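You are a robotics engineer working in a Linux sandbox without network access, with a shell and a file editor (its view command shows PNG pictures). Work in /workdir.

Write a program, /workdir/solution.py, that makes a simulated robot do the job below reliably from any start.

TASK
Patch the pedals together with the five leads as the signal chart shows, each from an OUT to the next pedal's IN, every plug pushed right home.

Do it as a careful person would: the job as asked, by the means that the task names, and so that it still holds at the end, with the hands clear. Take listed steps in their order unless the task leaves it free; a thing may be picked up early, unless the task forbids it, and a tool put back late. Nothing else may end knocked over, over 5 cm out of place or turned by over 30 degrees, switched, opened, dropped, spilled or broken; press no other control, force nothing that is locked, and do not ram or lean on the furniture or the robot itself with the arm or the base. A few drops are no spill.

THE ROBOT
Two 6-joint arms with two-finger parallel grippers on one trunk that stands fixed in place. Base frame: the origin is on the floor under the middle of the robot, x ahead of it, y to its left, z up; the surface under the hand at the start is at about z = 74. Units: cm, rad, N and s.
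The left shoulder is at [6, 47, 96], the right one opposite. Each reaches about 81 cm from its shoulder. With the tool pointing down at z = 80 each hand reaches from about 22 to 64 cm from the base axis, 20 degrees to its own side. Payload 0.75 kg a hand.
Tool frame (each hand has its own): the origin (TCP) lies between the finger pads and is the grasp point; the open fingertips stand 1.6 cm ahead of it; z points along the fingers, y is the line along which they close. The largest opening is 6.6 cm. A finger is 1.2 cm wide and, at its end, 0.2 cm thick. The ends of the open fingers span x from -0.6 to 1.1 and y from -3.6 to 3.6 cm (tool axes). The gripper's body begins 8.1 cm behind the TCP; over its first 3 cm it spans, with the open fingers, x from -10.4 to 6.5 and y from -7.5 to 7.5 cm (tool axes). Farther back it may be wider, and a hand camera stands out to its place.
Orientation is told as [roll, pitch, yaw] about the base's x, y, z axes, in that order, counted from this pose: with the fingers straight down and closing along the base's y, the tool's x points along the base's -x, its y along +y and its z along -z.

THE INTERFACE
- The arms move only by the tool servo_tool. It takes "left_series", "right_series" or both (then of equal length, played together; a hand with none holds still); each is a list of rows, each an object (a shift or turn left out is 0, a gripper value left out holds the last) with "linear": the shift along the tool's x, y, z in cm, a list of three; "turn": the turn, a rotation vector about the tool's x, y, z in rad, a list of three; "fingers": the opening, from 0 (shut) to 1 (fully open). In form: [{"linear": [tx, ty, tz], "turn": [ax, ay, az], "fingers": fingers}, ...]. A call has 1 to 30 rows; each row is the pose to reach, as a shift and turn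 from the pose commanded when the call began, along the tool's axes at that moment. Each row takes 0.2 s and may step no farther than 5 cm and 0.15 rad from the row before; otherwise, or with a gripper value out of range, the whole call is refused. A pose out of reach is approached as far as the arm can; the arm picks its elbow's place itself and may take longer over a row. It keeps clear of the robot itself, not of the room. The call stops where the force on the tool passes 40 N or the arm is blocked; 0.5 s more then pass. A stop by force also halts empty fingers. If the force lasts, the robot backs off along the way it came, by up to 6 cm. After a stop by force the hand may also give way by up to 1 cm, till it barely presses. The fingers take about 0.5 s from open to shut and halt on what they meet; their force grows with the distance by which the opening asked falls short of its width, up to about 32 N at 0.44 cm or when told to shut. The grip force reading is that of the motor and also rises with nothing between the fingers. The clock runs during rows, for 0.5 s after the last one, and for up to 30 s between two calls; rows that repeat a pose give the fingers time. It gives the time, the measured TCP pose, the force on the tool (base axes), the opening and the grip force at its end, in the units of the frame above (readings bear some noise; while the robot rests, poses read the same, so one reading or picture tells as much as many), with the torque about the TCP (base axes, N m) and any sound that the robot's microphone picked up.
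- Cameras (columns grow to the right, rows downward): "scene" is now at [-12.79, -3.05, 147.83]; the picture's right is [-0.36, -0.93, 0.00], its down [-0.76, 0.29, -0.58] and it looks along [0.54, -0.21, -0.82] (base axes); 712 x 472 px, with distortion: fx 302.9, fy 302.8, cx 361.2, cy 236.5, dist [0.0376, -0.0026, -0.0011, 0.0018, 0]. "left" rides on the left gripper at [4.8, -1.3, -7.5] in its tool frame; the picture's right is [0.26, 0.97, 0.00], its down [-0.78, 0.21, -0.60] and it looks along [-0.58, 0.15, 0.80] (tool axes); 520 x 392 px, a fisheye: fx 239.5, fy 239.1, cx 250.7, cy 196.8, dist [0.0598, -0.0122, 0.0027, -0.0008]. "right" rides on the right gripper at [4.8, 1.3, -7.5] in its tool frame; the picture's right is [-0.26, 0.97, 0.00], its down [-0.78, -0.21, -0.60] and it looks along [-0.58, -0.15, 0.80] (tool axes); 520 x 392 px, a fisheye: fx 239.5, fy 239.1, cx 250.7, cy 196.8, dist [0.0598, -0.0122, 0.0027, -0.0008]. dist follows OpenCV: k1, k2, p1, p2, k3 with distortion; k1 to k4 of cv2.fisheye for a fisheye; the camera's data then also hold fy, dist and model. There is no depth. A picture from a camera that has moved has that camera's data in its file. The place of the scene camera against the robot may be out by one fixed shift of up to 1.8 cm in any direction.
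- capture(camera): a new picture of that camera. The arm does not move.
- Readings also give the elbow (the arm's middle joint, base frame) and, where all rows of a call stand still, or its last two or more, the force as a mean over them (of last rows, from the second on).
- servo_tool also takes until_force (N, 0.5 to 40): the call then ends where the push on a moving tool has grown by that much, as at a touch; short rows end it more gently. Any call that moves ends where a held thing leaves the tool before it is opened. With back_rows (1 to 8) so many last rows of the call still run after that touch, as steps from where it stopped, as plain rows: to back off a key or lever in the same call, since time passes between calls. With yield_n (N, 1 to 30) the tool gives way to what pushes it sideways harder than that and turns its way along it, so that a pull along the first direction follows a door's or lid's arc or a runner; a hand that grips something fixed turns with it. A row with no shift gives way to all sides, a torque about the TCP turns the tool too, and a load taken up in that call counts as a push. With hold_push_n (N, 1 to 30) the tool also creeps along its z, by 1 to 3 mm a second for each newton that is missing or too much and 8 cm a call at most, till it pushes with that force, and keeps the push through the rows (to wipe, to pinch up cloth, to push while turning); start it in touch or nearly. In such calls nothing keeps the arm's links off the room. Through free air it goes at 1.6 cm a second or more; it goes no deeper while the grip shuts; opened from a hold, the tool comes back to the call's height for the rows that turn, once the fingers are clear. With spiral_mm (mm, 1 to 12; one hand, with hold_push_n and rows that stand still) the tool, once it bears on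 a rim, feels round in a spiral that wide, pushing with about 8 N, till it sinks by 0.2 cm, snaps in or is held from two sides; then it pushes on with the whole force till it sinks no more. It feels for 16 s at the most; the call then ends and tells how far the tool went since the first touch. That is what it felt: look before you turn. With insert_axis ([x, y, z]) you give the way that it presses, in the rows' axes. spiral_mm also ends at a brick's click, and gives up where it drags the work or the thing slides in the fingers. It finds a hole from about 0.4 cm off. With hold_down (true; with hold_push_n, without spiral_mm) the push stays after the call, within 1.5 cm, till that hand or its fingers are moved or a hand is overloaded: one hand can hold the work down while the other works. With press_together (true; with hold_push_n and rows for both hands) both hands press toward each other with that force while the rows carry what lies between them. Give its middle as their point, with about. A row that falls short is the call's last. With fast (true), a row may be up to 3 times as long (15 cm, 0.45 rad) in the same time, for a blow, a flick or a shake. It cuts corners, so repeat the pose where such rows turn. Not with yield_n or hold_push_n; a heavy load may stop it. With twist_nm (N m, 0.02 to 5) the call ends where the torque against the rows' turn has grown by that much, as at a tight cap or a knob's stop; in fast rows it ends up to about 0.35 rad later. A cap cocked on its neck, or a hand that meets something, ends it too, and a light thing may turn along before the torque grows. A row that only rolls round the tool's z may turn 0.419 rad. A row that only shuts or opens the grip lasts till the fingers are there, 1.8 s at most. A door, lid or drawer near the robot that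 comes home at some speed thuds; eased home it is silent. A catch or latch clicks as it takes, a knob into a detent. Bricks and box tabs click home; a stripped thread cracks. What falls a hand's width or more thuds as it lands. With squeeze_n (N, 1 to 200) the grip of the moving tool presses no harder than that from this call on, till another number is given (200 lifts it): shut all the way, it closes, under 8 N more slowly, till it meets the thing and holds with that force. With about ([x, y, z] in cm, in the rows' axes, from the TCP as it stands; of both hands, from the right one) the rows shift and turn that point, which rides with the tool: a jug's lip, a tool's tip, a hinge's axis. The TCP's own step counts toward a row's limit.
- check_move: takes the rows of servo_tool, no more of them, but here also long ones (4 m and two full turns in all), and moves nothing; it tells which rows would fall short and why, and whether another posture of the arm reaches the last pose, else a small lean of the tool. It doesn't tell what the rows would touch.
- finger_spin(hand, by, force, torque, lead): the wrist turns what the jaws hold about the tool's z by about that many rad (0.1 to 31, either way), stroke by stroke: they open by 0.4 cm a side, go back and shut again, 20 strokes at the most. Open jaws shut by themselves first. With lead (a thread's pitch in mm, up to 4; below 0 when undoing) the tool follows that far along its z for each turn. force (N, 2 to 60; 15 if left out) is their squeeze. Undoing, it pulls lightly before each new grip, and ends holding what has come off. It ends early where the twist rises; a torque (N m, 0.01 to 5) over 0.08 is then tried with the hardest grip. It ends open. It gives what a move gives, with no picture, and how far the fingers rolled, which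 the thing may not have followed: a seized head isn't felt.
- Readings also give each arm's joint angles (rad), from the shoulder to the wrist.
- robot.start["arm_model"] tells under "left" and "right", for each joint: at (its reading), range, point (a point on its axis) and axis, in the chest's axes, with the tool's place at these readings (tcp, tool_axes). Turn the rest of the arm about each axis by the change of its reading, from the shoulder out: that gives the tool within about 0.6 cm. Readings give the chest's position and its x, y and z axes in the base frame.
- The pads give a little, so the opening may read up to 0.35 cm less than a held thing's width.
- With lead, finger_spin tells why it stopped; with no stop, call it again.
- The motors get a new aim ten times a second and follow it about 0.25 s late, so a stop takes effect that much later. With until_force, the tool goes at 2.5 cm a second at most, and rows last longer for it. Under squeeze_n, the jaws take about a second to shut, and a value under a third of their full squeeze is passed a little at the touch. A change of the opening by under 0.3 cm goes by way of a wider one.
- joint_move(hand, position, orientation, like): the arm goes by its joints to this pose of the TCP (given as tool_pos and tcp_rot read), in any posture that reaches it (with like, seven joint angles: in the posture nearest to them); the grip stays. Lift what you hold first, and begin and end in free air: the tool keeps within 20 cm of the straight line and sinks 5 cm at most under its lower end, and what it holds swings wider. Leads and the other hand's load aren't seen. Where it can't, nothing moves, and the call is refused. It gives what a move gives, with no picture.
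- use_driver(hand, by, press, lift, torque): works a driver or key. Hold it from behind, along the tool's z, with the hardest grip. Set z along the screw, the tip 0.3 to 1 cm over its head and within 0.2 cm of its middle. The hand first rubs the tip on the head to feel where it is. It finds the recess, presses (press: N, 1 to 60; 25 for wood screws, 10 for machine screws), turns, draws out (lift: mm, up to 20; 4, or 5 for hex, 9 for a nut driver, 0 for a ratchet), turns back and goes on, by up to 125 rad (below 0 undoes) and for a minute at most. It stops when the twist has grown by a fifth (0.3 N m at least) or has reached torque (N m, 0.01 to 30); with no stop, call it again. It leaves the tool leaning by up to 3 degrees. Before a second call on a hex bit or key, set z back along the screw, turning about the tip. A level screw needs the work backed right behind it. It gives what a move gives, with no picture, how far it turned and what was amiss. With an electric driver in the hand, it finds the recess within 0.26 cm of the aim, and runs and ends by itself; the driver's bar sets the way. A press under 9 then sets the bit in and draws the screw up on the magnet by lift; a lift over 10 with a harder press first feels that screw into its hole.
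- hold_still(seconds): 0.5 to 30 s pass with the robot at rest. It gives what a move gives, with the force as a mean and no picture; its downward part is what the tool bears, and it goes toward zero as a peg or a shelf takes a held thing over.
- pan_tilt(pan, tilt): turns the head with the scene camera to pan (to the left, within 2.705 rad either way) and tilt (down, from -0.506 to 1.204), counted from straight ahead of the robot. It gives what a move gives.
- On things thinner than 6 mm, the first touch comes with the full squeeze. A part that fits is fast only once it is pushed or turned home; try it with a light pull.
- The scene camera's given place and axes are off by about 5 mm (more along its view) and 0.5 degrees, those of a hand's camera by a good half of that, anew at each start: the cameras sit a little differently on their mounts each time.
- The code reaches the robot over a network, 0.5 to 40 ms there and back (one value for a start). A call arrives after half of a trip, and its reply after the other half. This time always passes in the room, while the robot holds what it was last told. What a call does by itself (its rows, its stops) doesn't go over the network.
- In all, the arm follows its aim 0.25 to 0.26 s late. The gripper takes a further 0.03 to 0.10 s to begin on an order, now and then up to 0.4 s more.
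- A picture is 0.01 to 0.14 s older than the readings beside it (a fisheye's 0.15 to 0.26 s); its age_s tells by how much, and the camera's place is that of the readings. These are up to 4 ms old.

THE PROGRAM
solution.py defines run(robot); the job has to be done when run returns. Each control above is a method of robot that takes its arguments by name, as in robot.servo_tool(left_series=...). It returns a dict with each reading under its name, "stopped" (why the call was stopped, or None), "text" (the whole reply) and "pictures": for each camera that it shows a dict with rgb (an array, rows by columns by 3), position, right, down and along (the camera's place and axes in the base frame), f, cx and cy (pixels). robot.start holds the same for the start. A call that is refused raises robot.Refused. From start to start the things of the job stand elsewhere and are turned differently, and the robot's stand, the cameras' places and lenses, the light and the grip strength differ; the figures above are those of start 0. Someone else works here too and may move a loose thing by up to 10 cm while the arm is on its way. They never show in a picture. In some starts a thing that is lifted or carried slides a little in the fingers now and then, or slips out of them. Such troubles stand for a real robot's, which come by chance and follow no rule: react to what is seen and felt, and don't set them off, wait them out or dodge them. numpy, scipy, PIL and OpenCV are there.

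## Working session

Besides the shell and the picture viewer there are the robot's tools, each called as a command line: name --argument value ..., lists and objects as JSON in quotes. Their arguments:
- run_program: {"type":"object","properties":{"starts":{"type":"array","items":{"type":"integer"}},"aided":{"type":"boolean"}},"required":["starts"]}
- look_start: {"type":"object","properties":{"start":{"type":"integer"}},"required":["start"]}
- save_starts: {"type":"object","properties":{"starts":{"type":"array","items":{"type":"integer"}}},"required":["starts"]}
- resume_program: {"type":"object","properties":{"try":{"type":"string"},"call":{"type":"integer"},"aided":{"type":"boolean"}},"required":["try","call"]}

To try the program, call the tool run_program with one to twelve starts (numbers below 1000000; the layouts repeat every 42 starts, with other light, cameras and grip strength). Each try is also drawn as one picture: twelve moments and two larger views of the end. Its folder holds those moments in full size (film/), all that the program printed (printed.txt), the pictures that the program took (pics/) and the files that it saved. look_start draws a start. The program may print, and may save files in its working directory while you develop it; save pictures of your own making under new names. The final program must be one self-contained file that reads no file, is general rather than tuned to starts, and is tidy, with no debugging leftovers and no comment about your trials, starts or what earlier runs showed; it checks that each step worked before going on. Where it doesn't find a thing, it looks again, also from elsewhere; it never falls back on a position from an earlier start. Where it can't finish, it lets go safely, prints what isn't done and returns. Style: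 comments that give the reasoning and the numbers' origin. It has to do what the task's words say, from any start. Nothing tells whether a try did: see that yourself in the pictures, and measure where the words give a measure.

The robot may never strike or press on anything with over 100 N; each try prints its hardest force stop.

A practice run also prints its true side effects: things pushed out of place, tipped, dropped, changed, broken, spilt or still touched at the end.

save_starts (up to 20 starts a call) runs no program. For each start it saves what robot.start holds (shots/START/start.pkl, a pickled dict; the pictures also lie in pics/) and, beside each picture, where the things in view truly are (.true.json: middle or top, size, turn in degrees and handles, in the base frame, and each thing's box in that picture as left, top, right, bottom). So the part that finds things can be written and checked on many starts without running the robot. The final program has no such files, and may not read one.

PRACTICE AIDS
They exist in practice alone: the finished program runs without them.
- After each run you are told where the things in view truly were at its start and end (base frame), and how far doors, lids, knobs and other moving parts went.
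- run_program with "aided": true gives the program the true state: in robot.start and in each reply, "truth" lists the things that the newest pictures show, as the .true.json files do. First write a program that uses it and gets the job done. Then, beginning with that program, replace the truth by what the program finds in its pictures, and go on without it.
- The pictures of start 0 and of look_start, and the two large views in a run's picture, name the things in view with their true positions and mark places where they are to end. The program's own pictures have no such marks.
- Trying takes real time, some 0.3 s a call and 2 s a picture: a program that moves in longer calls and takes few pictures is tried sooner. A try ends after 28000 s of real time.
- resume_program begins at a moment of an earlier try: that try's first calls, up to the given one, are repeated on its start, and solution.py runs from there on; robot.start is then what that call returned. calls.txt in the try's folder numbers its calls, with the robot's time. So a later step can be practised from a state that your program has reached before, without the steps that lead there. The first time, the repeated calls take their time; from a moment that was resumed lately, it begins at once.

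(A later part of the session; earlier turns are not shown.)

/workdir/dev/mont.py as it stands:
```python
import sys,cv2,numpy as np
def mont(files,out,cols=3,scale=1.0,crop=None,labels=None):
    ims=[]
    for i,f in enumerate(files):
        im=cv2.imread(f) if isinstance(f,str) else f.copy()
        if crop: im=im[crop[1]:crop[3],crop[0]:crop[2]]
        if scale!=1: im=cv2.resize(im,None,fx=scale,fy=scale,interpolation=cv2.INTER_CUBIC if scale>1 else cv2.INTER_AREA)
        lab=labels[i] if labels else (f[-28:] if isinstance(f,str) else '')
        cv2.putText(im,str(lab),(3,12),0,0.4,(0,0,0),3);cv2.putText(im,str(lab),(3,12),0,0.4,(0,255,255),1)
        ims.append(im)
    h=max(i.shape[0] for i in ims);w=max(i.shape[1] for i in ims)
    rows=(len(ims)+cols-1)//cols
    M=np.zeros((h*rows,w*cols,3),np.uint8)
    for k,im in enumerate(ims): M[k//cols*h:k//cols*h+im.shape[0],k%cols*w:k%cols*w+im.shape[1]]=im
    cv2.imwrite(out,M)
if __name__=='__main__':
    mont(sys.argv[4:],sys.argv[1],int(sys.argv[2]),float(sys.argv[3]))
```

View /workdir/tmp/a.png

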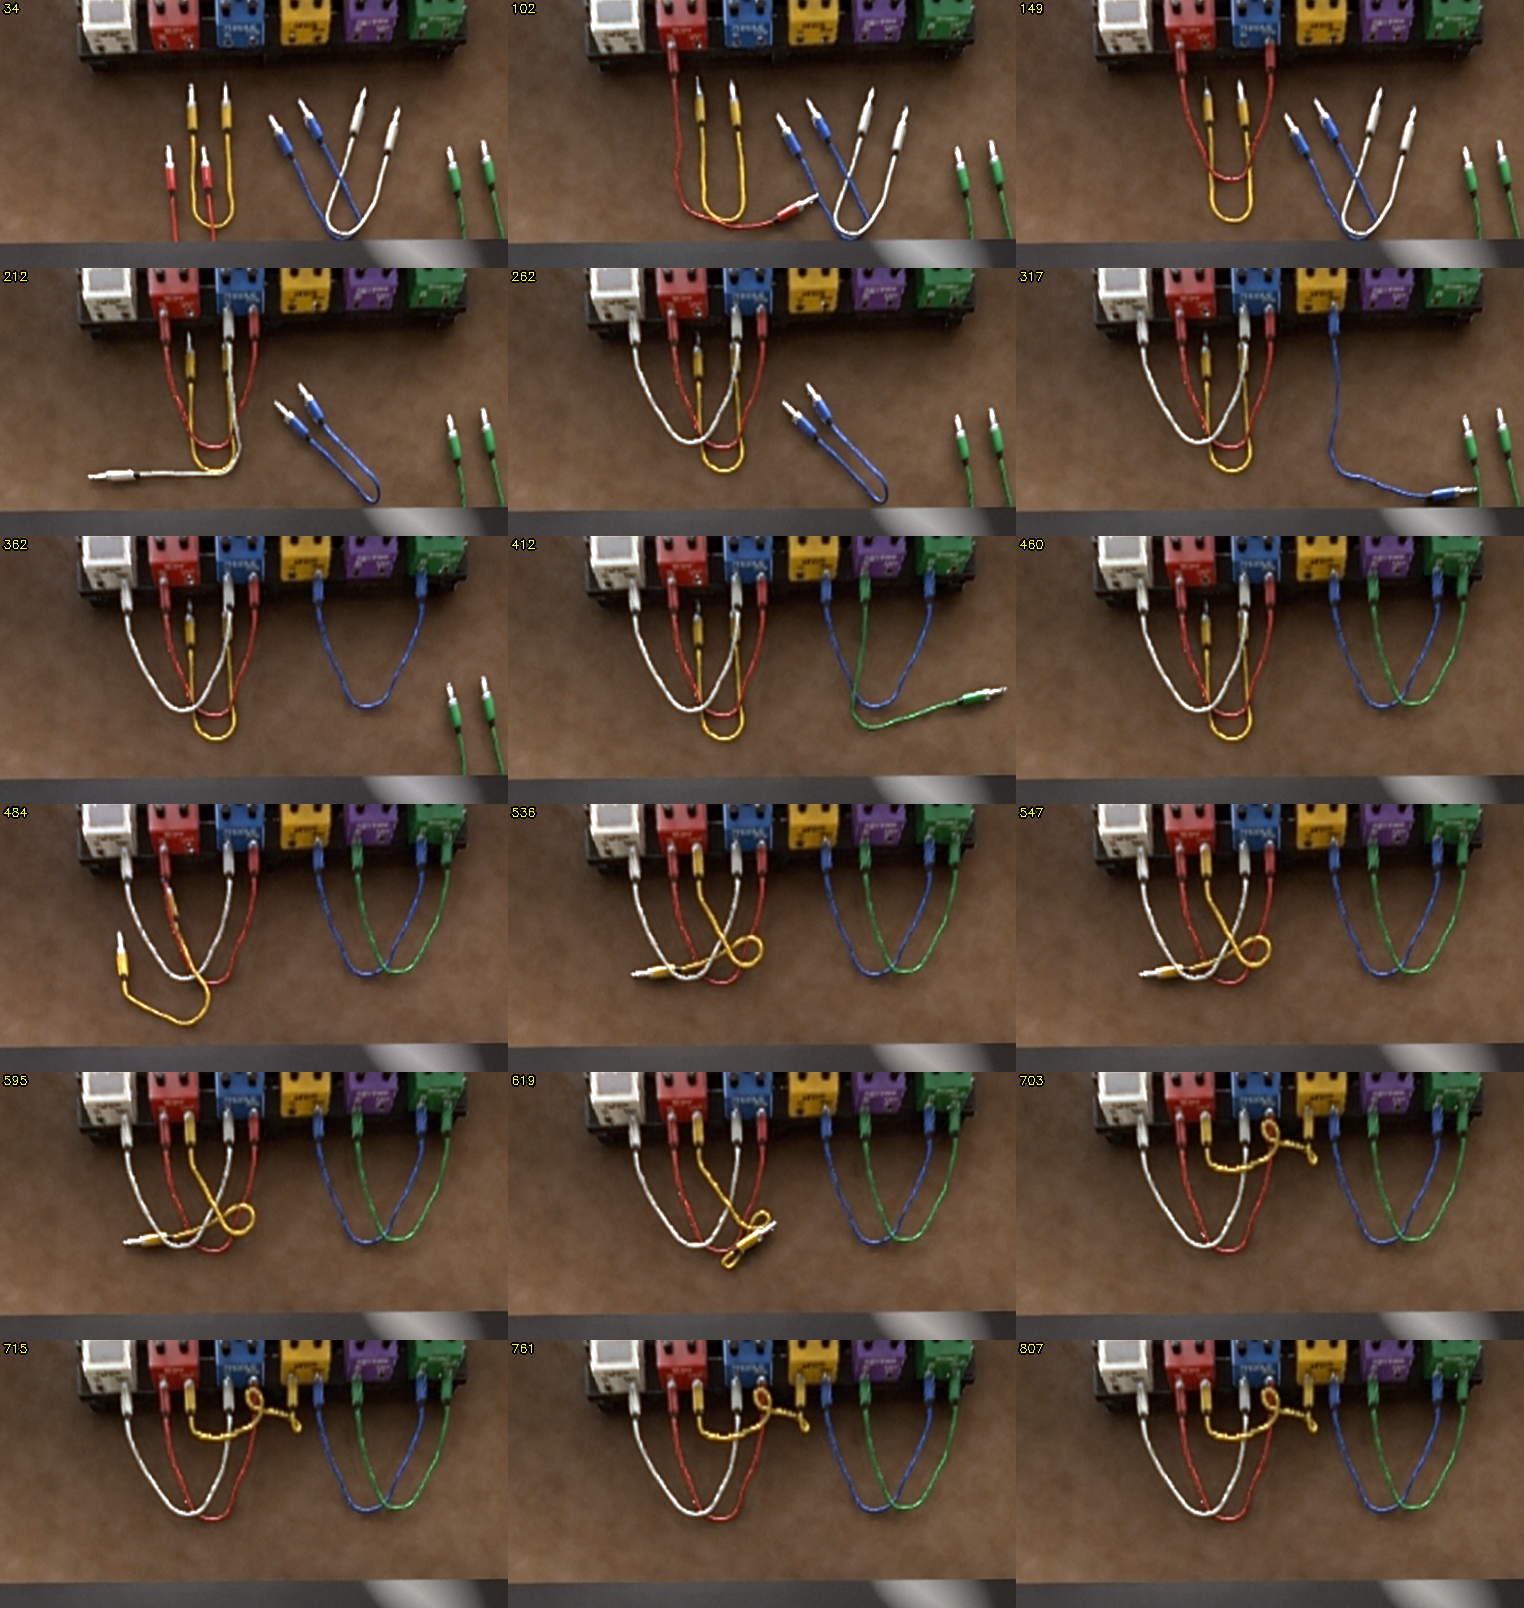

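View /workdir/tmp/b.png

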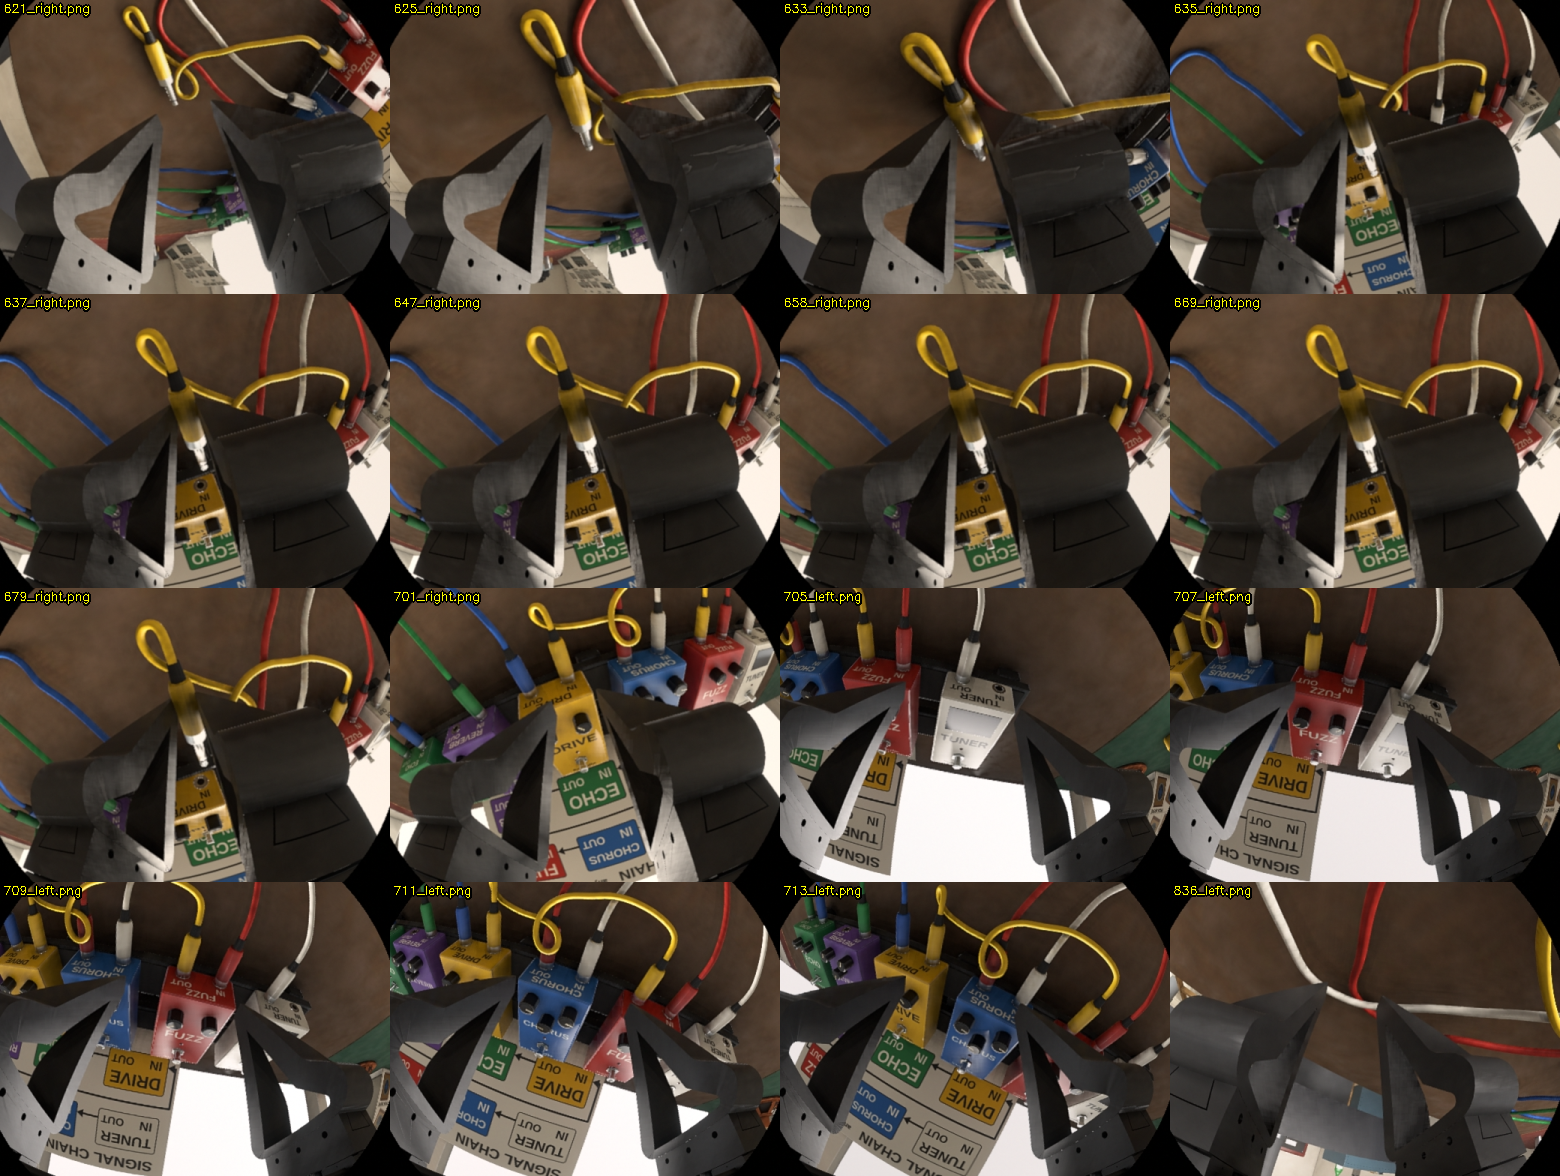

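```bash
cd /workdir && cat src/d_plan.py; cat dev/t_plan.py dev/t_seat.py
```

```text
# ---------------------------------------------------------------- planning

def body(pose):
    """Points along a plug, seen from above."""
    return pose[:2] + np.outer(span(-3, 3, 1), ahead(pose[3])[:2])


def cable(poses):
    """Roughly where a lead's cable runs, from plug to plug: two legs of 11 and, between them, a half circle."""
    first, last = (pose[:2] - 4.5 * ahead(pose[3])[:2] for pose in (poses[0], poses[-1]))
    heading = poses[0][3] + wrapped(poses[-1][3] - poses[0][3]) / 2
    apart = (first - last) @ leftward(heading)[:2]
    centre = (first + last) / 2 - np.sqrt(max(11 ** 2 - (abs(apart) / 2 - 2.6) ** 2, 0)) * ahead(heading)[:2]
    bend = centre + 2.6 * ahead(heading + np.copysign(span(.5, 1.5, .1) * np.pi, apart))[:, :2]
    return np.vstack([np.linspace(first, bend[0], 15), bend[1:-1], np.linspace(bend[-1], last, 15)])


def outline(poses):
    return np.vstack([cable(poses)] + [body(pose) for pose in poses])


def share_along(poses, point):
    """How far along a lead's cable a point lies, from 0 at its first plug to 1 at its last."""
    distances = np.linalg.norm(cable(poses) - point, axis=1)
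    return distances.argmin() / (len(distances) - 1)


def hindrance(points, pose, room):
    """From 0 to about room: how far these points come into the room that fingers need around a plug."""
    return max(room - np.linalg.norm(points[:, None] - body(pose), axis=-1).min(), 0) ** 2 / room


def splay(apart):
    """How far a loose plug turns away from the other of its lead when they are this far apart."""
    return np.sign(apart) * np.interp(abs(apart), (5, 8, 11, 15), (0, .25, .7, .9))


def landing(board, jack, pose):
    """Where the second plug of a lead gets to from this pose while the first is put into a jack.

    The cable is a springy U. If the first plug moves away sideways, it opens into a V and the second
    stays back, at most 14.5 to the side. If not, the U shoves the second plug up to the board.
    """
    depth, left, height = board.local(pose[:3]) - (0, board.offset(jack), 0)
    apart = np.sign(left) * np.interp(abs(left), (0, 5, 7, 12, 18), (1, 8, 10.5, 12, 14.5))
    depth = np.interp(abs(left), (5, 7, 12, 18), (-4, *[min(.6 * depth - 2.3, -5)] * 2, -9.5))
    place = laid(board.pose, np.array([[depth, board.offset(jack) + apart, height]]))[0, 0]
    return np.r_[place, board.pose[3] + splay(apart)]


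def side_of(first, second):
    """1 if the second plug lies to the left of the first, else -1."""
    return np.copysign(1, (second[:3] - first[:3]) @ leftward(first[3]))


def plan(board, links, done, plugs, crossed, tangled, failures):
    """Which plug of which untouched lead goes into which jack next: (lead, pose, jack, side to hoist to or 0).

    Any lead fits any link, so all orders are weighed by how free each plug will lie when its turn
    comes: of the leads still on the table, and of the finished ones that hang over it. Tangled leads
    are hoisted clear of the table; the others are drawn across it.
    """
    hanging = {link: outline([board.plug(jack) for jack in link]) for link in links}
    lying = {lead: outline(poses) for lead, poses in plugs.items()}

    def snag(lead, plug, other):
        """A lead that lies on the lifted one slides off if it crosses near the tail, or near an end of its own."""
        shares = [abs(1 - plug - share_along(plugs[lead], point)) + .5 - abs(share_along(plugs[other], point) - .5)
                  for upper, lower, point in crossed if (upper, lower) == (other, lead)]
        return 20 * max(shares, default=0) ** 2

    @functools.cache
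    def costs(lead, plug, link, jack):
        """The cost of this start in itself, and what each other lead and each other link adds to it."""
        first, second = plugs[lead][plug], plugs[lead][plug - 1]
        side = side_of(first, second)
        if lead in tangled:
            second = board.plug(jack, -17.5, 12.5 * side)  # where the hanging tail comes down
        left, other_left = (board.local(pose[:3])[1] - board.offset(jack) for pose in (first, second))
        landed = landing(board, jack, second)
        wrong_side = other_left * (board.offset(sum(link) - jack) - board.offset(jack)) < 0
        twisted = other_left * side <= 0
        # It is best if the lead has not far to go sideways, and its other plug ends up aside, toward its own jack.
        own = .003 * left ** 2 + .2 * np.clip(9 - abs(other_left), 0, 5) ** 2 + 3 * wrong_side + 3 * twisted
        dragged = [second + (landed - second) * share for share in (.33, .67)]

        def added(points, room):
            return (hindrance(points, first, room) + hindrance(points, landed, room + .5)
                    + .4 * max(hindrance(points, pose, room) for pose in dragged))

        return own + failures(lead, first), {
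            **{other: added(lying[other], 2.5) + snag(lead, plug, other) for other in lying},
            **{other: added(hanging[other], 3.5) for other in links}}

    @functools.cache
    def best(leads, hung):
        choices = []
        for lead, link in itertools.product(leads, set(links) - hung):
            rest = best(leads - {lead}, hung | {link})[0]
            for plug, jack in itertools.product(range(len(plugs[lead])), link):
                own, added = costs(lead, plug, link, jack)
                choices.append((rest + own + sum(added[other] for other in (leads - {lead}) | hung), lead, plug, jack))
        return min(choices, default=(0.,))

    _, lead, plug, jack = best(frozenset(plugs), frozenset(done))
    first, second = plugs[lead][plug], plugs[lead][plug - 1]
    say('plan', lead, plug, jack, 'HOIST' if lead in tangled else '', 'snag', [round(snag(lead, plug, o), 1) for o in plugs])  #D
    return lead, first, jack, side_of(first, second) * (lead in tangled)


# The platform that the arms stand on, and points on the outside of a hand (tool axes).
PLATFORM = np.array([[-30, -70, 60], [18., 70, 83]])
HAND = np.vstack([grid((-10.4, -3, 6.5), (-2.5, 2.5), (-8.1, -11)), grid((-3, 3), (-7.5, -4, 4, 7.5), (-8.1, -11))]
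                 + [np.linspace(piece[:4], piece[4:], 6).reshape(-1, 3)
                    for opening, side in grid((0, 1.4, 2.8), (1, -1)) for piece in finger_pieces(opening, side)])
BLOCKED = 4  # the cost of crowding at which the hand touches something


def clearance(points, low, high):
    """The least distance of the points from a box, negative inside."""
    outside = np.maximum(low - points, points - high)
    return np.min(np.linalg.norm(np.maximum(outside, 0), axis=1) + np.minimum(outside.max(1), 0))


def grip_place(pose, axes, opening=0., along=GRIP):
    """Where the tool stands with its pads on a plug's barrel and its lowest fingertip level with its underside."""
    tips = grid((-.15, 1.05), (-opening / 2, opening / 2), [1.6]) @ axes.T
    height = pose[2] - PLUG_RADIUS - tips[:, 2].min()
    # The pads meet the barrel at the height of its axis, 0.45 to the camera's side of the tool's z.
    pad = axes @ (.45, 0, 0) + axes[:, 2] * (pose[2] - height - .45 * axes[2, 0]) / axes[2, 2]
    return pose[:3] + along * ahead(pose[3]) - pad
exec(open('dev/lib.py').read())
names=list(PEDALS);order=[0,2,1,3,5,4];links=[(2*a+1,2*b) for a,b in zip(order,order[1:])]
out=[];say=lambda *a:out.append(a)
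for s in map(int,sys.argv[1:] or range(42)):
    pic,T,st=shot(s,'scene');TT=T
    tb=true_board(T)
    if tb is None or any(len(true_plugs(T,l))<2 for l in LEADS): print(s,'truth incomplete');continue
    class R: start=st
    J=Job(R);J.board=Board(tb,names);J.links=links
    plugs={l:[np.r_[p[:2],74.65,wrapped(2*p[3])/2] for p in true_plugs(T,l)] for l in LEADS};done=[];txt=''
    for k in range(5):
        out.clear();lead,pose,jack=plan(J.board,links,done,plugs,lambda *a:0)
        if k==0: txt+='%4.1f '%out[0][1]
        link=next(l for l in links if jack in l);other=[p for p in plugs[lead] if p is not pose][0]
        c1=J.choose((J.lean_at_plug,pose),(J.lean_at_jack,jack));J.seated[jack]=lead
        land=landing(J.board,jack,other);j2=sum(link)-jack
        c2=J.choose((J.lean_at_plug,land),(J.lean_at_jack,j2));J.seated[j2]=lead
        txt+='| %s %2d d%3d %4.1f %4.1f '%(lead[0],jack,J.board.local(other[:3])[1]-J.board.offset(jack),c1[0],c2[0])
        done.append(link);del plugs[lead]
    print('%2d x%2d'%(s,tb[0]),txt,flush=True)
exec(open('dev/lib.py').read())
def say(*a): print(*a)
note=lambda **k:None
for run,i,lead,jack,seated in (('021_start162',447,'red',4,[2,3,5,6,7,8,10,11]),('021_start162',493,'red',1,[2,3,4,5,6,7,8,10,11])):
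    J,L=replay(run,i);v,n=noted(L,i);J.board=Board(n['board'],['TUNER','FUZZ','CHORUS','DRIVE','REVERB','ECHO']);J.seated={k:'x' for k in seated}
    J.sight_board(v,1.5,[jack])
    points, tints = plug_template(v.eye, J.board.plug(jack), lead, .1);outside = points[:, 0] < .1
    print(match_bent(v, J.board.plug(jack), [(points[outside], tints[outside])],grid(span(-2.6, .4, .2), [0], [0], [0]), (.1, .05, .02, 0)))
```

```bash
cd /workdir && cat src/c_arm.py; cat runs/039_start445/pics/713_left.json
```

```text
# ---------------------------------------------------------------- the arms

DOWN = np.diag([-1., 1., -1.])  # the tool's axes with the fingers straight down
OUT_OF_REACH = 100  # a cost far above that of any pose that an arm can take


def attitude(pitch, heading=0., roll=0.):
    """Tool axes with the fingers leaning ahead by pitch, rolled about the level line at that heading."""
    return turned(heading * UP) @ turned([roll, 0, 0]) @ turned([0, -pitch, 0]) @ DOWN


class Arm:
    """One arm, moved in the frame of the head camera's pictures.

    The motors read the joints a little wrong, and each joint stops short of its command by its friction.
    The first is calibrated once; the second is learnt from every free move and added to the commands.
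    """
    JOINTS = [0, 1, 3, 4, 5, 6]  # the third of the seven readings is a joint that this arm does not have
    WRIST = 20.  # behind the tool, by the arm's model
    LEVERS = np.array([1, 1, 1, WRIST, WRIST, WRIST])  # weighs turns against shifts
    STIFFNESS = np.array([150, 150, 230, 60, 60, 30.])  # N m / rad, from the sag under known pushes
    FRICTION = np.array([2.5, 17, 6.5, 4, 4, 3.5]) / 1000  # rad by which a joint trails its command
    SAG = np.array([1, -14, -4, -1, -1, 2]) / 1000  # rad by which its command must lead it against gravity
    REACH = 59.3  # from shoulder to wrist: a little short of the straight arm's 60.5

    def __init__(self, job, name):
        self.job, self.name, self.side = job, name, 1 if name == 'left' else -1
        model, chest = job.reply['arm_model'][name], np.array(job.reply['chest position'], float)
        self.zero, self.limits = np.array(model['at'])[self.JOINTS], np.array(model['range'])[self.JOINTS]
        self.limits[2, 0] = .4  # the elbow is straight at 0.3, and must not fold over to the other side
        self.pivots = np.array(model['point'])[self.JOINTS] + chest
        self.shafts = np.array(model['axis'])[self.JOINTS]
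        self.shafts /= np.linalg.norm(self.shafts, axis=1, keepdims=True)
        self.tool = np.array(model['tcp']) + chest, Rotation.from_matrix(np.array(model['tool_axes']).T).as_matrix()
        self.joint_error, self.base_error = np.zeros(6), np.zeros(3)
        (place, axes), camera = self.reading(), View(job.reply['pictures'][name])
        self.mount = (camera.eye - place) @ axes, axes.T @ camera.axes
        self.camera_shift, self.camera_turn = np.zeros(3), np.zeros(3)
        # Per joint: the middle and the half width of the band in which friction holds it, with covariance.
        self.band = np.c_[self.SAG, self.FRICTION]
        self.band_doubt = np.array([np.diag([.003, .2 * width]) ** 2 for width in self.FRICTION])
        self.command = self.reading()[0] + .45 * UP, attitude(0)  # at rest the tool hangs a little under it
        self.touches = []  # the heights, against the calibration, at which the fingertips have met the table

    def get(self, key):
        return self.job.reply[f'{self.name}_{key}']

    def reading(self):
        axes = Rotation.from_euler('xyz', self.get('tcp_rot')).as_matrix() @ DOWN
        return np.array(self.get('tool_pos'), float), axes

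    def forward(self, joints):
        """The tool's place and axes at these joint angles, and their Jacobian."""
        axes, shift, pivots, shafts = np.eye(3), np.zeros(3), [], []
        for pivot, shaft, angle in zip(self.pivots, self.shafts, joints - self.zero):
            pivots.append(axes @ pivot + shift)
            shafts.append(axes @ shaft)
            axes = axes @ turned(shaft * angle)
            shift = pivots[-1] - axes @ pivot
        place = axes @ self.tool[0] + shift
        return place, axes @ self.tool[1], np.vstack([np.cross(shafts, place - pivots).T, np.array(shafts).T])

    def inverse(self, place, axes, joints):
        """The joint angles near the given ones that come closest to a pose, and the cm that are missing."""
        for _ in range(40):
            now, now_axes, jacobian = self.forward(joints)
            error = self.LEVERS * np.r_[place - now, turn_of(axes @ now_axes.T)]
            jacobian = self.LEVERS[:, None] * jacobian
            if np.linalg.norm(error) < 1e-4:
                break
            step = np.linalg.solve(jacobian.T @ jacobian + .05 * np.eye(6), jacobian.T @ error)
            joints = np.clip(joints + step * min(1, .4 / np.abs(step).max()), *self.limits.T)
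        return joints, np.linalg.norm(error)

    def joints(self):
        return self.inverse(*self.reading(), np.array(self.get('joint angles'))[self.JOINTS])[0]

    def pose(self, joints=None):
        """Where the tool truly is, by the calibration."""
        place, axes, _ = self.forward((self.joints() if joints is None else joints) + self.joint_error)
        return place + self.base_error, axes

    def joints_for(self, place, axes, near):
        return self.inverse(place - self.base_error, axes, near + self.joint_error)[0] - self.joint_error

    def camera(self, joints):
        place, axes = self.pose(joints)
        return place + axes @ (self.mount[0] + self.camera_shift), axes @ turned(self.camera_turn) @ self.mount[1]

    def view(self, picture):
        """A picture just taken by this hand, set at the camera's true pose and with the fingers masked."""
        view = View(picture)
        view.joints, (place, axes) = self.joints(), self.pose()
        view.eye, view.axes = self.camera(view.joints)
        for side in (1, -1):
            for piece in finger_pieces(self.get('opening') - .06, side):
                view.hide(place + piece @ axes.T)
        return view

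    def calibrate(self, sightings):
        """Fit the arm's errors to (view, points of the room, their pixels); returns the typical miss in pixels.

        Each error is weighed against its likely size: the light wrist joints are the least true.
        """
        likely = np.r_[.015, .012, .012, .03, .03, .05, 1.5, 1.5, 1., .004, .004, .004]

        def misses(errors):
            self.joint_error, self.base_error, self.camera_turn = np.split(errors * likely, (6, 9))
            return np.concatenate([(view.project(points, *self.camera(view.joints)) - pixels).ravel()
                                   for view, points, pixels in sightings])

        def robust(errors):
            miss = misses(errors) / .7
            return np.r_[miss / (1 + (miss / 2) ** 2) ** .25, errors]

        best = least_squares(robust, np.r_[self.joint_error, self.base_error, self.camera_turn] / likely).x
        return np.percentile(np.abs(misses(best)), 75)

    def wrist(self, place, axes):
        """From the shoulder to the wrist, for a pose of the tool."""
        return place - self.base_error - self.WRIST * axes[:, 2] - self.pivots[1]

    def within_reach(self, place, axes):
        wrist = self.wrist(place, axes)
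        return place - wrist * max(1 - self.REACH / np.linalg.norm(wrist), 0), axes

    def strain(self, place, axes, easy):
        """A cost for a pose: the arm rubs hard once it is stretched farther than easy, its wrist turns
        wildly as the tool lines up with the forearm, and its last joint ends at 3.05."""
        stretch = np.linalg.norm(self.wrist(place, axes))
        if stretch > self.REACH - 1:
            return OUT_OF_REACH + stretch
        joints, missing = self.inverse(place - self.base_error, axes, self.zero)
        excess = np.maximum([stretch - easy, .4 - joints[4], abs(joints[5]) - 2.5], 0)
        return excess ** 2 @ (.1, 100, 50) + OUT_OF_REACH * (missing > .1)

    def bands(self, joints):
        """The friction bands in this posture. The shoulder sags and rubs more the farther the wrist is out."""
        out = np.linalg.norm(self.wrist(*self.pose(joints))[:2]) - 40
        return self.band + np.outer([0, out, 0, 0, 0, 0], (-.00048, .0004))

    def slack(self):
        """The command that just bears the arm's weight where it stands. The robot falls back on it after a stop."""
        joints = self.joints()
        return self.forward(joints + self.bands(joints)[:, 0])[:2]

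    def play(self, commands, opening=None):
        """Send poses as rows, 30 to a call, with more put between where a step nears a row's 5 cm or 0.15 rad."""
        poses, (last, last_axes) = [], self.command
        for place, axes in commands:
            turn = turn_of(axes @ last_axes.T)
            count = int(max(np.linalg.norm(place - last) / 4.8, np.linalg.norm(turn) / .14)) + 1
            poses += [(last + (place - last) * k / count, turned(turn * k / count) @ last_axes)
                      for k in range(1, count + 1)]
            last, last_axes = place, axes
        for first in range(0, len(poses), 30):
            origin, frame = self.command
            rows = [{'linear': ((place - origin) @ frame).tolist(), 'turn': turn_of(frame.T @ axes).tolist()}
                    for place, axes in poses[first:first + 30]]
            if opening is not None:
                rows[0]['fingers'] = min(opening / FULL_OPENING, 1.)
            reply = self.job.call('servo_tool', **{f'{self.name}_series': rows})
            self.command = poses[first:first + 30][-1]
            if reply['stopped'] or 'commanded pose is now' in reply['text']:
                self.command = self.slack()
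            if reply['stopped']:
                break
        return reply

    def fingers(self, opening):
        return self.play([self.command] * 4, opening)

    def go(self, place, axes=None, via=(), speed=3., opening=None, free=True):
        """Move along straight lines through the poses in via, at speed cm a row, easing out at the end.

        A free move is one that should touch nothing.
        """
        start = self.joints()
        last, last_axes = self.pose(start)
        axes = last_axes if axes is None else axes
        path, legs = [], list(via) + [(np.asarray(place, float), axes)]
        # The bands change with the posture, so what was learnt counts for less after a long move.
        self.band_doubt += np.diag([1.5e-4, .5e-4]) ** 2 * (4 + np.sum((legs[-1][0] - last) ** 2))
        for number, (goal, goal_axes) in enumerate(legs, 1):
            turn = turn_of(goal_axes @ last_axes.T)
            if abs(start[5]) > 1.5 and np.sign(start[5]) * turn @ self.forward(start)[2][3:, 5] > 2:
                turn *= 1 - 2 * np.pi / np.linalg.norm(turn)  # the short way round leads into the last joint's end
            length = max(np.linalg.norm(goal - last), 30 * np.linalg.norm(turn), 1e-6)
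            left = [0.]
            while left[-1] < length:
                left.append(left[-1] + (min(speed, .2 + .8 * left[-1]) if number == len(legs) else speed))
            for share in 1 - np.array(left[-2::-1]) / left[-1]:
                path.append(self.within_reach(last + (goal - last) * share, turned(turn * share) @ last_axes))
            last, last_axes = goal, goal_axes

        # A joint that has to move is commanded to the near edge of its band, less the doubt about that
        # edge: falling short is put right by a small push more, whereas going back costs the whole band.
        joints, since, commands = start, start.copy(), []
        aim, way, travel = self.inverse(*self.command, start)[0], np.zeros(6), np.zeros(6)
        for pose in path:
            joints = self.joints_for(*pose, joints)
            bands = self.bands(joints)
            for j in np.flatnonzero(np.abs(joints - since) > np.array([.6, .6, .8, 1.5, 1.5, 3]) / 1000):
                change = joints[j] - since[j]
                travel[j] = abs(change) + (travel[j] if change * way[j] > 0 else 0)
                way[j], since[j] = np.sign(change), joints[j]
                edge = np.array([1, way[j]])
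                aim[j] = joints[j] + edge @ bands[j] - .4 * way[j] * np.sqrt(edge @ self.band_doubt[j] @ edge)
            commands.append(self.forward(aim)[:2])
        reply = self.play(commands + commands[-1:], opening)
        if free and reply['stopped']:
            raise Trouble(f"the {self.name} arm was stopped: {reply['stopped']}")
        if free and np.linalg.norm(self.pose()[0] - path[-1][0]) > 2.5:
            self.command = self.slack()  # a command out of reach is dropped for the pose that the arm got to
            raise Trouble(f'the {self.name} arm did not get to where it was sent')
        if free:
            end = self.joints()
            # Where two wrist axes nearly line up, the readings hardly tell their angles apart.
            noise = .02 * np.linalg.norm(np.linalg.pinv(self.LEVERS[:, None] * self.forward(end)[2], 1e-4), axis=1)
            for j in np.flatnonzero(way):
                direct = abs(travel[j] - abs(since[j] - start[j])) < 1e-4
                if direct or travel[j] > .015:  # else it may not have crossed its band since it turned back
                    stuck = direct and way[j] * (end[j] - start[j]) < .0004
                    surprise = aim[j] - end[j] + .002 * way[j] * stuck - bands[j] @ (1, way[j])
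                    if not stuck or surprise * way[j] > 0:
                        self.learn(j, way[j], surprise, noise[j])
        say(self.name, 'to', np.round(place, 1), 'err', (self.pose()[0] - place).round(2), 'rot', np.degrees(turn_of(self.pose()[1] @ axes.T)).round(1), 'dq', ((self.joints() - joints) * 1e3).round(0), 'way', way.astype(int), 'c', (self.band[:, 0] * 1e3).round(0), 'w', (self.band[:, 1] * 1e3).round(0), 'F', np.round(self.get('force')), reply['stopped'] or '')  #D
        return reply

    def learn(self, joint, way, surprise, noise):
        """One Kalman step for a joint's friction band, from how much more it trailed than was expected."""
        edge, doubt = np.array([1, way]), self.band_doubt[joint]
        gain = doubt @ edge / (edge @ doubt @ edge + noise ** 2)
        sag, friction = self.SAG[joint], self.FRICTION[joint]
        self.band[joint] = np.clip(self.band[joint] + gain * surprise, (sag - .02, .5 * friction),
                                   (sag + .02, 1.8 * friction))
        doubt -= np.outer(gain, edge @ doubt)

    def pressing(self, place, axes, way, force, at):
        """The command for a pose reached along way, with a force borne at an offset from the tool."""
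        joints = self.joints_for(place, axes, self.joints())
        jacobian, bands = self.forward(joints)[2], self.bands(joints)
        ways = np.clip(np.linalg.solve(jacobian, np.r_[way, 0, 0, 0]) / .002, -1, 1)
        give = jacobian.T @ np.r_[force, np.cross(at, force)] / 100 / self.STIFFNESS
        return self.forward(joints + bands[:, 0] + ways * bands[:, 1] + give)[:2]

    def press(self, place, axes, way, force=0., at=np.zeros(3)):
        """Glide toward a pose along way, with so much more force than it takes to move freely."""
        (last, last_axes), (goal, goal_axes) = self.command, self.pressing(place, axes, way, force * way, at)
        turn = turn_of(goal_axes @ last_axes.T)
        return self.play([(last + (goal - last) * k, turned(turn * k) @ last_axes) for k in (.35, .7, 1, 1)])

    def relax(self):
        """Take the strain off whatever the tool touches."""
        return self.play([self.slack()] * 2)

{"position": [38.49, 1.69, 91.72], "right": [-0.2516, 0.8919, -0.3756], "down": [0.5592, 0.4507, 0.6958], "along": [0.79, -0.035, -0.6121], "f": 239.5, "cx": 250.7, "cy": 196.8, "fy": 239.1, "dist": [0.0598, -0.0122, 0.0027, -0.0008], "model": "fisheye", "age_s": 0.237}
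```

```bash
cd /workdir && for d in runs/*; do s=${d##*start}; if [ -f $d/say.txt ] && [ $((s%42)) -eq 25 ]; then echo "== $d: $(cat $d/printed.txt | tr '\n' ' ')"; grep -E ' (plan|CROSS|TROUBLE|RESULT|LAY) ' $d/say.txt | cut -c1-130; fi; done 2>/dev/null | tail -90; cd runs/039_start445/pics; python3 ../../../dev/mont.py ../../../tmp/b.png 4 .75 037_right.png 041_left.png 045_left.png 151_left.png 264_left.png 266_left.png 462_left.png 464_left.png 467_left.png 471_left.png 486_left.png 488_left.png 491_left.png 509_left.png 600_left.png 607_right.png
```

```text
323 RESULT green 10
366 RESULT green 7
368 plan 0.8 yellow 0 2 HOIST snag [0, 0]
390 TROUBLE the yellow plug slipped out of the fingers
394 CROSS ('blue', 'yellow') []
395 plan 3.8 yellow 1 2 HOIST snag [0, 0]
480 LAY DOWN yellow [42.18 10.73 74.65  0.01]
483 TROUBLE the yellow plug does not find FUZZ IN
487 CROSS ('blue', 'yellow') []
488 plan 0.8 yellow 1 2 HOIST snag [0, 0]
534 RESULT yellow 2
580 RESULT yellow 5
582 plan 0.8 blue 0 3 HOIST snag [0]
608 TROUBLE the blue plug slipped out of the fingers
610 plan 2.3 blue 1 3 HOIST snag [0]
657 RESULT blue 3
700 RESULT blue 6
== runs/030_start319: All five leads are patched, and every plug was seen right home. 4 troubles 
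30 CROSS ('blue', 'white') [('blue', array([ 31.9, -12.1])), ('white', array([ 23.6, -13.6]))]
33 CROSS ('red', 'yellow') [('red', array([26. ,  7.5]))]
34 plan 7.9 red 0 2 HOIST snag [0, 0, 0, 0, 0]
83 RESULT red 2
127 RESULT red 5
131 CROSS ('blue', 'white') [('blue', array([ 31.8, -12.1])), ('white', array([ 23.6, -13.8]))]
132 plan 6.4 white 1 4 HOIST snag [np.float64(3.5), 0, 0, 0]
181 RESULT white 4
196 LAY DOWN white [35.68 17.63 74.65  0.84]
199 TROUBLE the white plug lay awkwardly
241 RESULT white 1
248 plan 3.9 blue 0 7 HOIST snag [0, 0, 0]
274 TROUBLE the blue plug slipped out of the fingers
283 CROSS ('green', 'blue') []
284 plan 0.9 blue 0 7 HOIST snag [0, 0, 0]
329 RESULT blue 7
354 LAY DOWN blue [ 37.86 -11.79  74.65   0.  ]
359 plan 0.9 blue 1 7 HOIST snag [0, 0, 0]
404 RESULT blue 7
447 RESULT blue 10
454 plan 3.9 green 0 8  snag [0, 0]
473 TROUBLE the green plug slipped out of the fingers
480 plan 0.9 green 0 8  snag [0, 0]
521 RESULT green 8
567 RESULT green 11
574 plan 3.2 yellow 0 3 HOIST snag [0]
587 LAY DOWN yellow [33.68 18.83 74.65  0.01]
590 TROUBLE the yellow plug lay awkwardly
592 plan 0.3 yellow 0 3 HOIST snag [0]
640 RESULT yellow 3
663 LAY DOWN yellow [33.72 -1.12 74.65  0.  ]
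668 plan 0.5 yellow 1 3 HOIST snag [0]
715 RESULT yellow 3
769 RESULT yellow 6
== runs/031_start361: All five leads are patched, and every plug was seen right home. 0 troubles 
30 CROSS ('blue', 'white') [('blue', array([ 31.5, -11.8]))]
33 CROSS ('red', 'yellow') [('red', array([24.6,  7.4]))]
34 plan red 1 4 HOIST snag [0, 0, 0, 0, 0]
80 RESULT red 4
128 RESULT red 1
137 CROSS ('blue', 'white') [('blue', array([ 31.4, -11.8])), ('white', array([ 23.4, -13.8]))]
138 plan white 0 11 HOIST snag [np.float64(3.1), 0, 0, 0]
187 RESULT white 11
233 RESULT white 8
240 plan green 0 10  snag [0, 0, 0]
280 RESULT green 10
323 RESULT green 7
330 plan yellow 0 2 HOIST snag [0, 0]
377 RESULT yellow 2
420 RESULT yellow 5
422 plan blue 1 3 HOIST snag [0]
468 RESULT blue 3
512 RESULT blue 6
== runs/035_start403: All five leads are patched, and every plug was seen right home. 0 troubles 
30 CROSS ('blue', 'white') [('blue', array([ 32.1, -12. ]))]
33 CROSS ('red', 'yellow') [('red', array([25.4,  7.2]))]
34 plan red 1 4 HOIST snag [0, 0, 0, 0, 0]
81 RESULT red 4
125 RESULT red 1
134 CROSS ('blue', 'white') [('blue', array([ 32.1, -12.1])), ('white', array([ 24.1, -13.8]))]
135 plan white 1 11 HOIST snag [np.float64(2.3), 0, 0, 0]
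185 RESULT white 11
228 RESULT white 8
235 plan green 0 10  snag [0, 0, 0]
276 RESULT green 10
318 RESULT green 7
325 plan yellow 0 2 HOIST snag [0, 0]
372 RESULT yellow 2
419 RESULT yellow 5
421 plan blue 0 3 HOIST snag [0]
468 RESULT blue 3
510 RESULT blue 6
```

View /workdir/tmp/b.png

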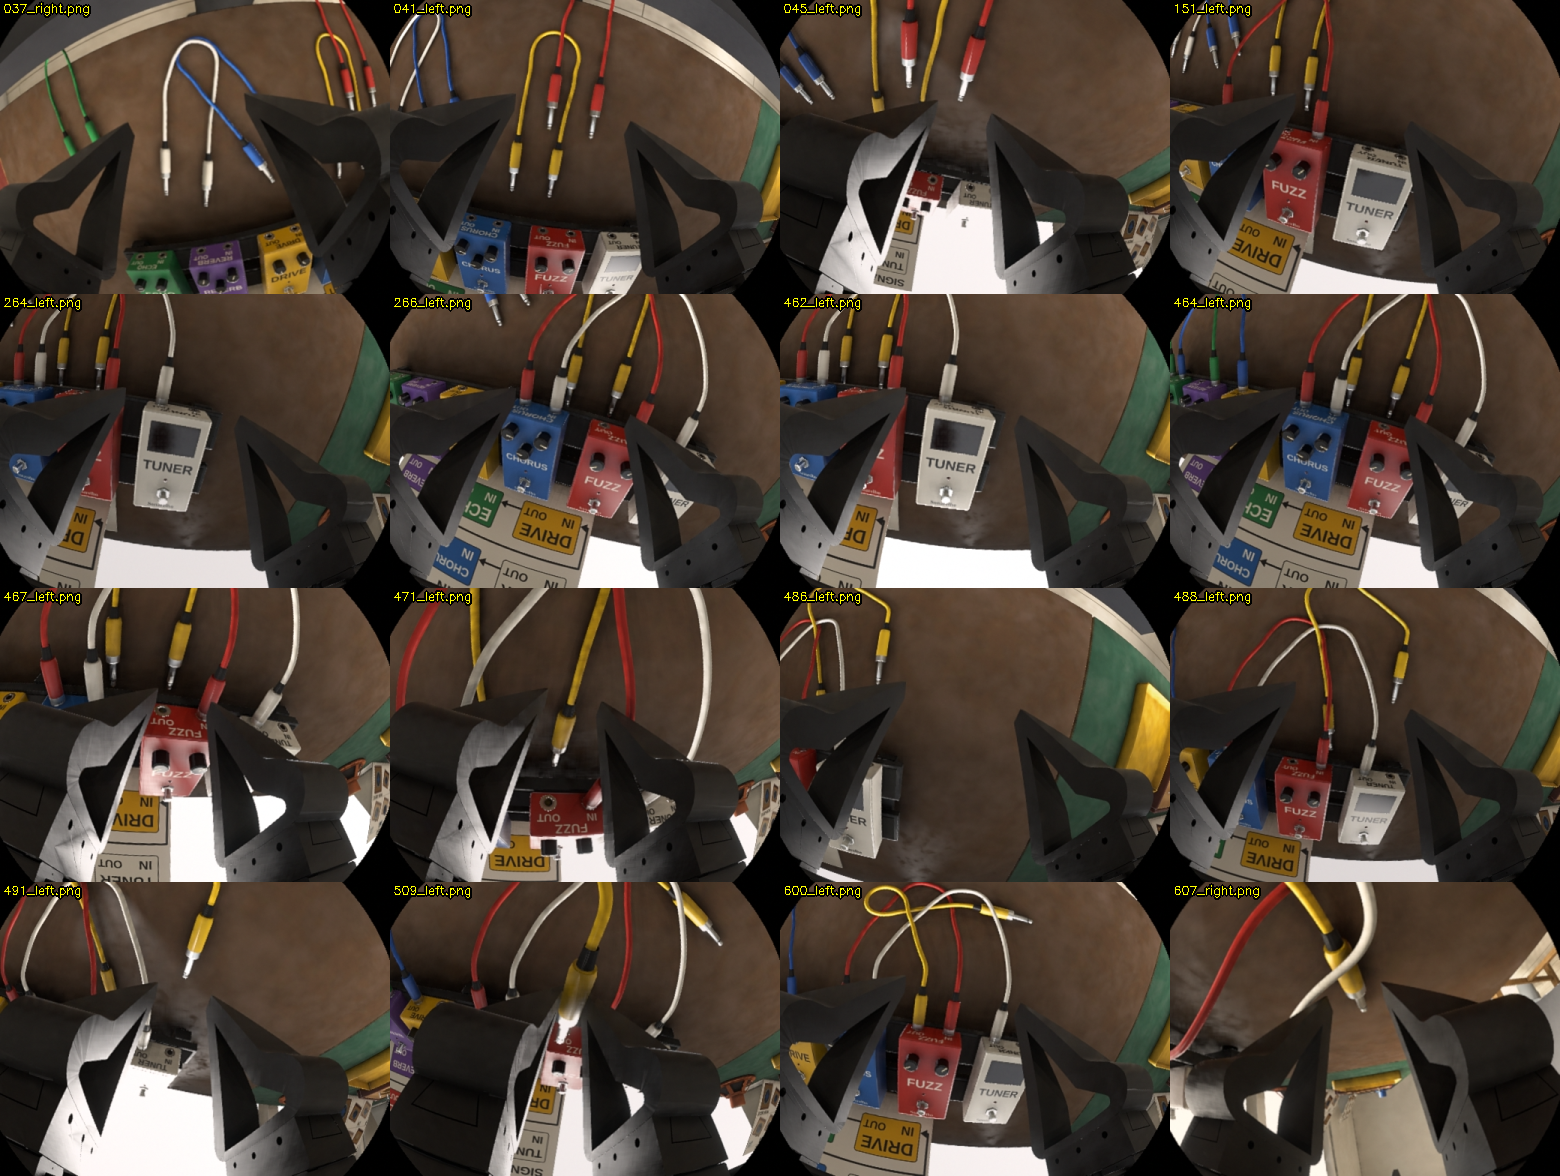

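save_starts --starts '[445]'

```text
shots/445: start.pkl, pics/000_scene.true.json, pics/000_right.true.json, pics/000_left.true.json
```

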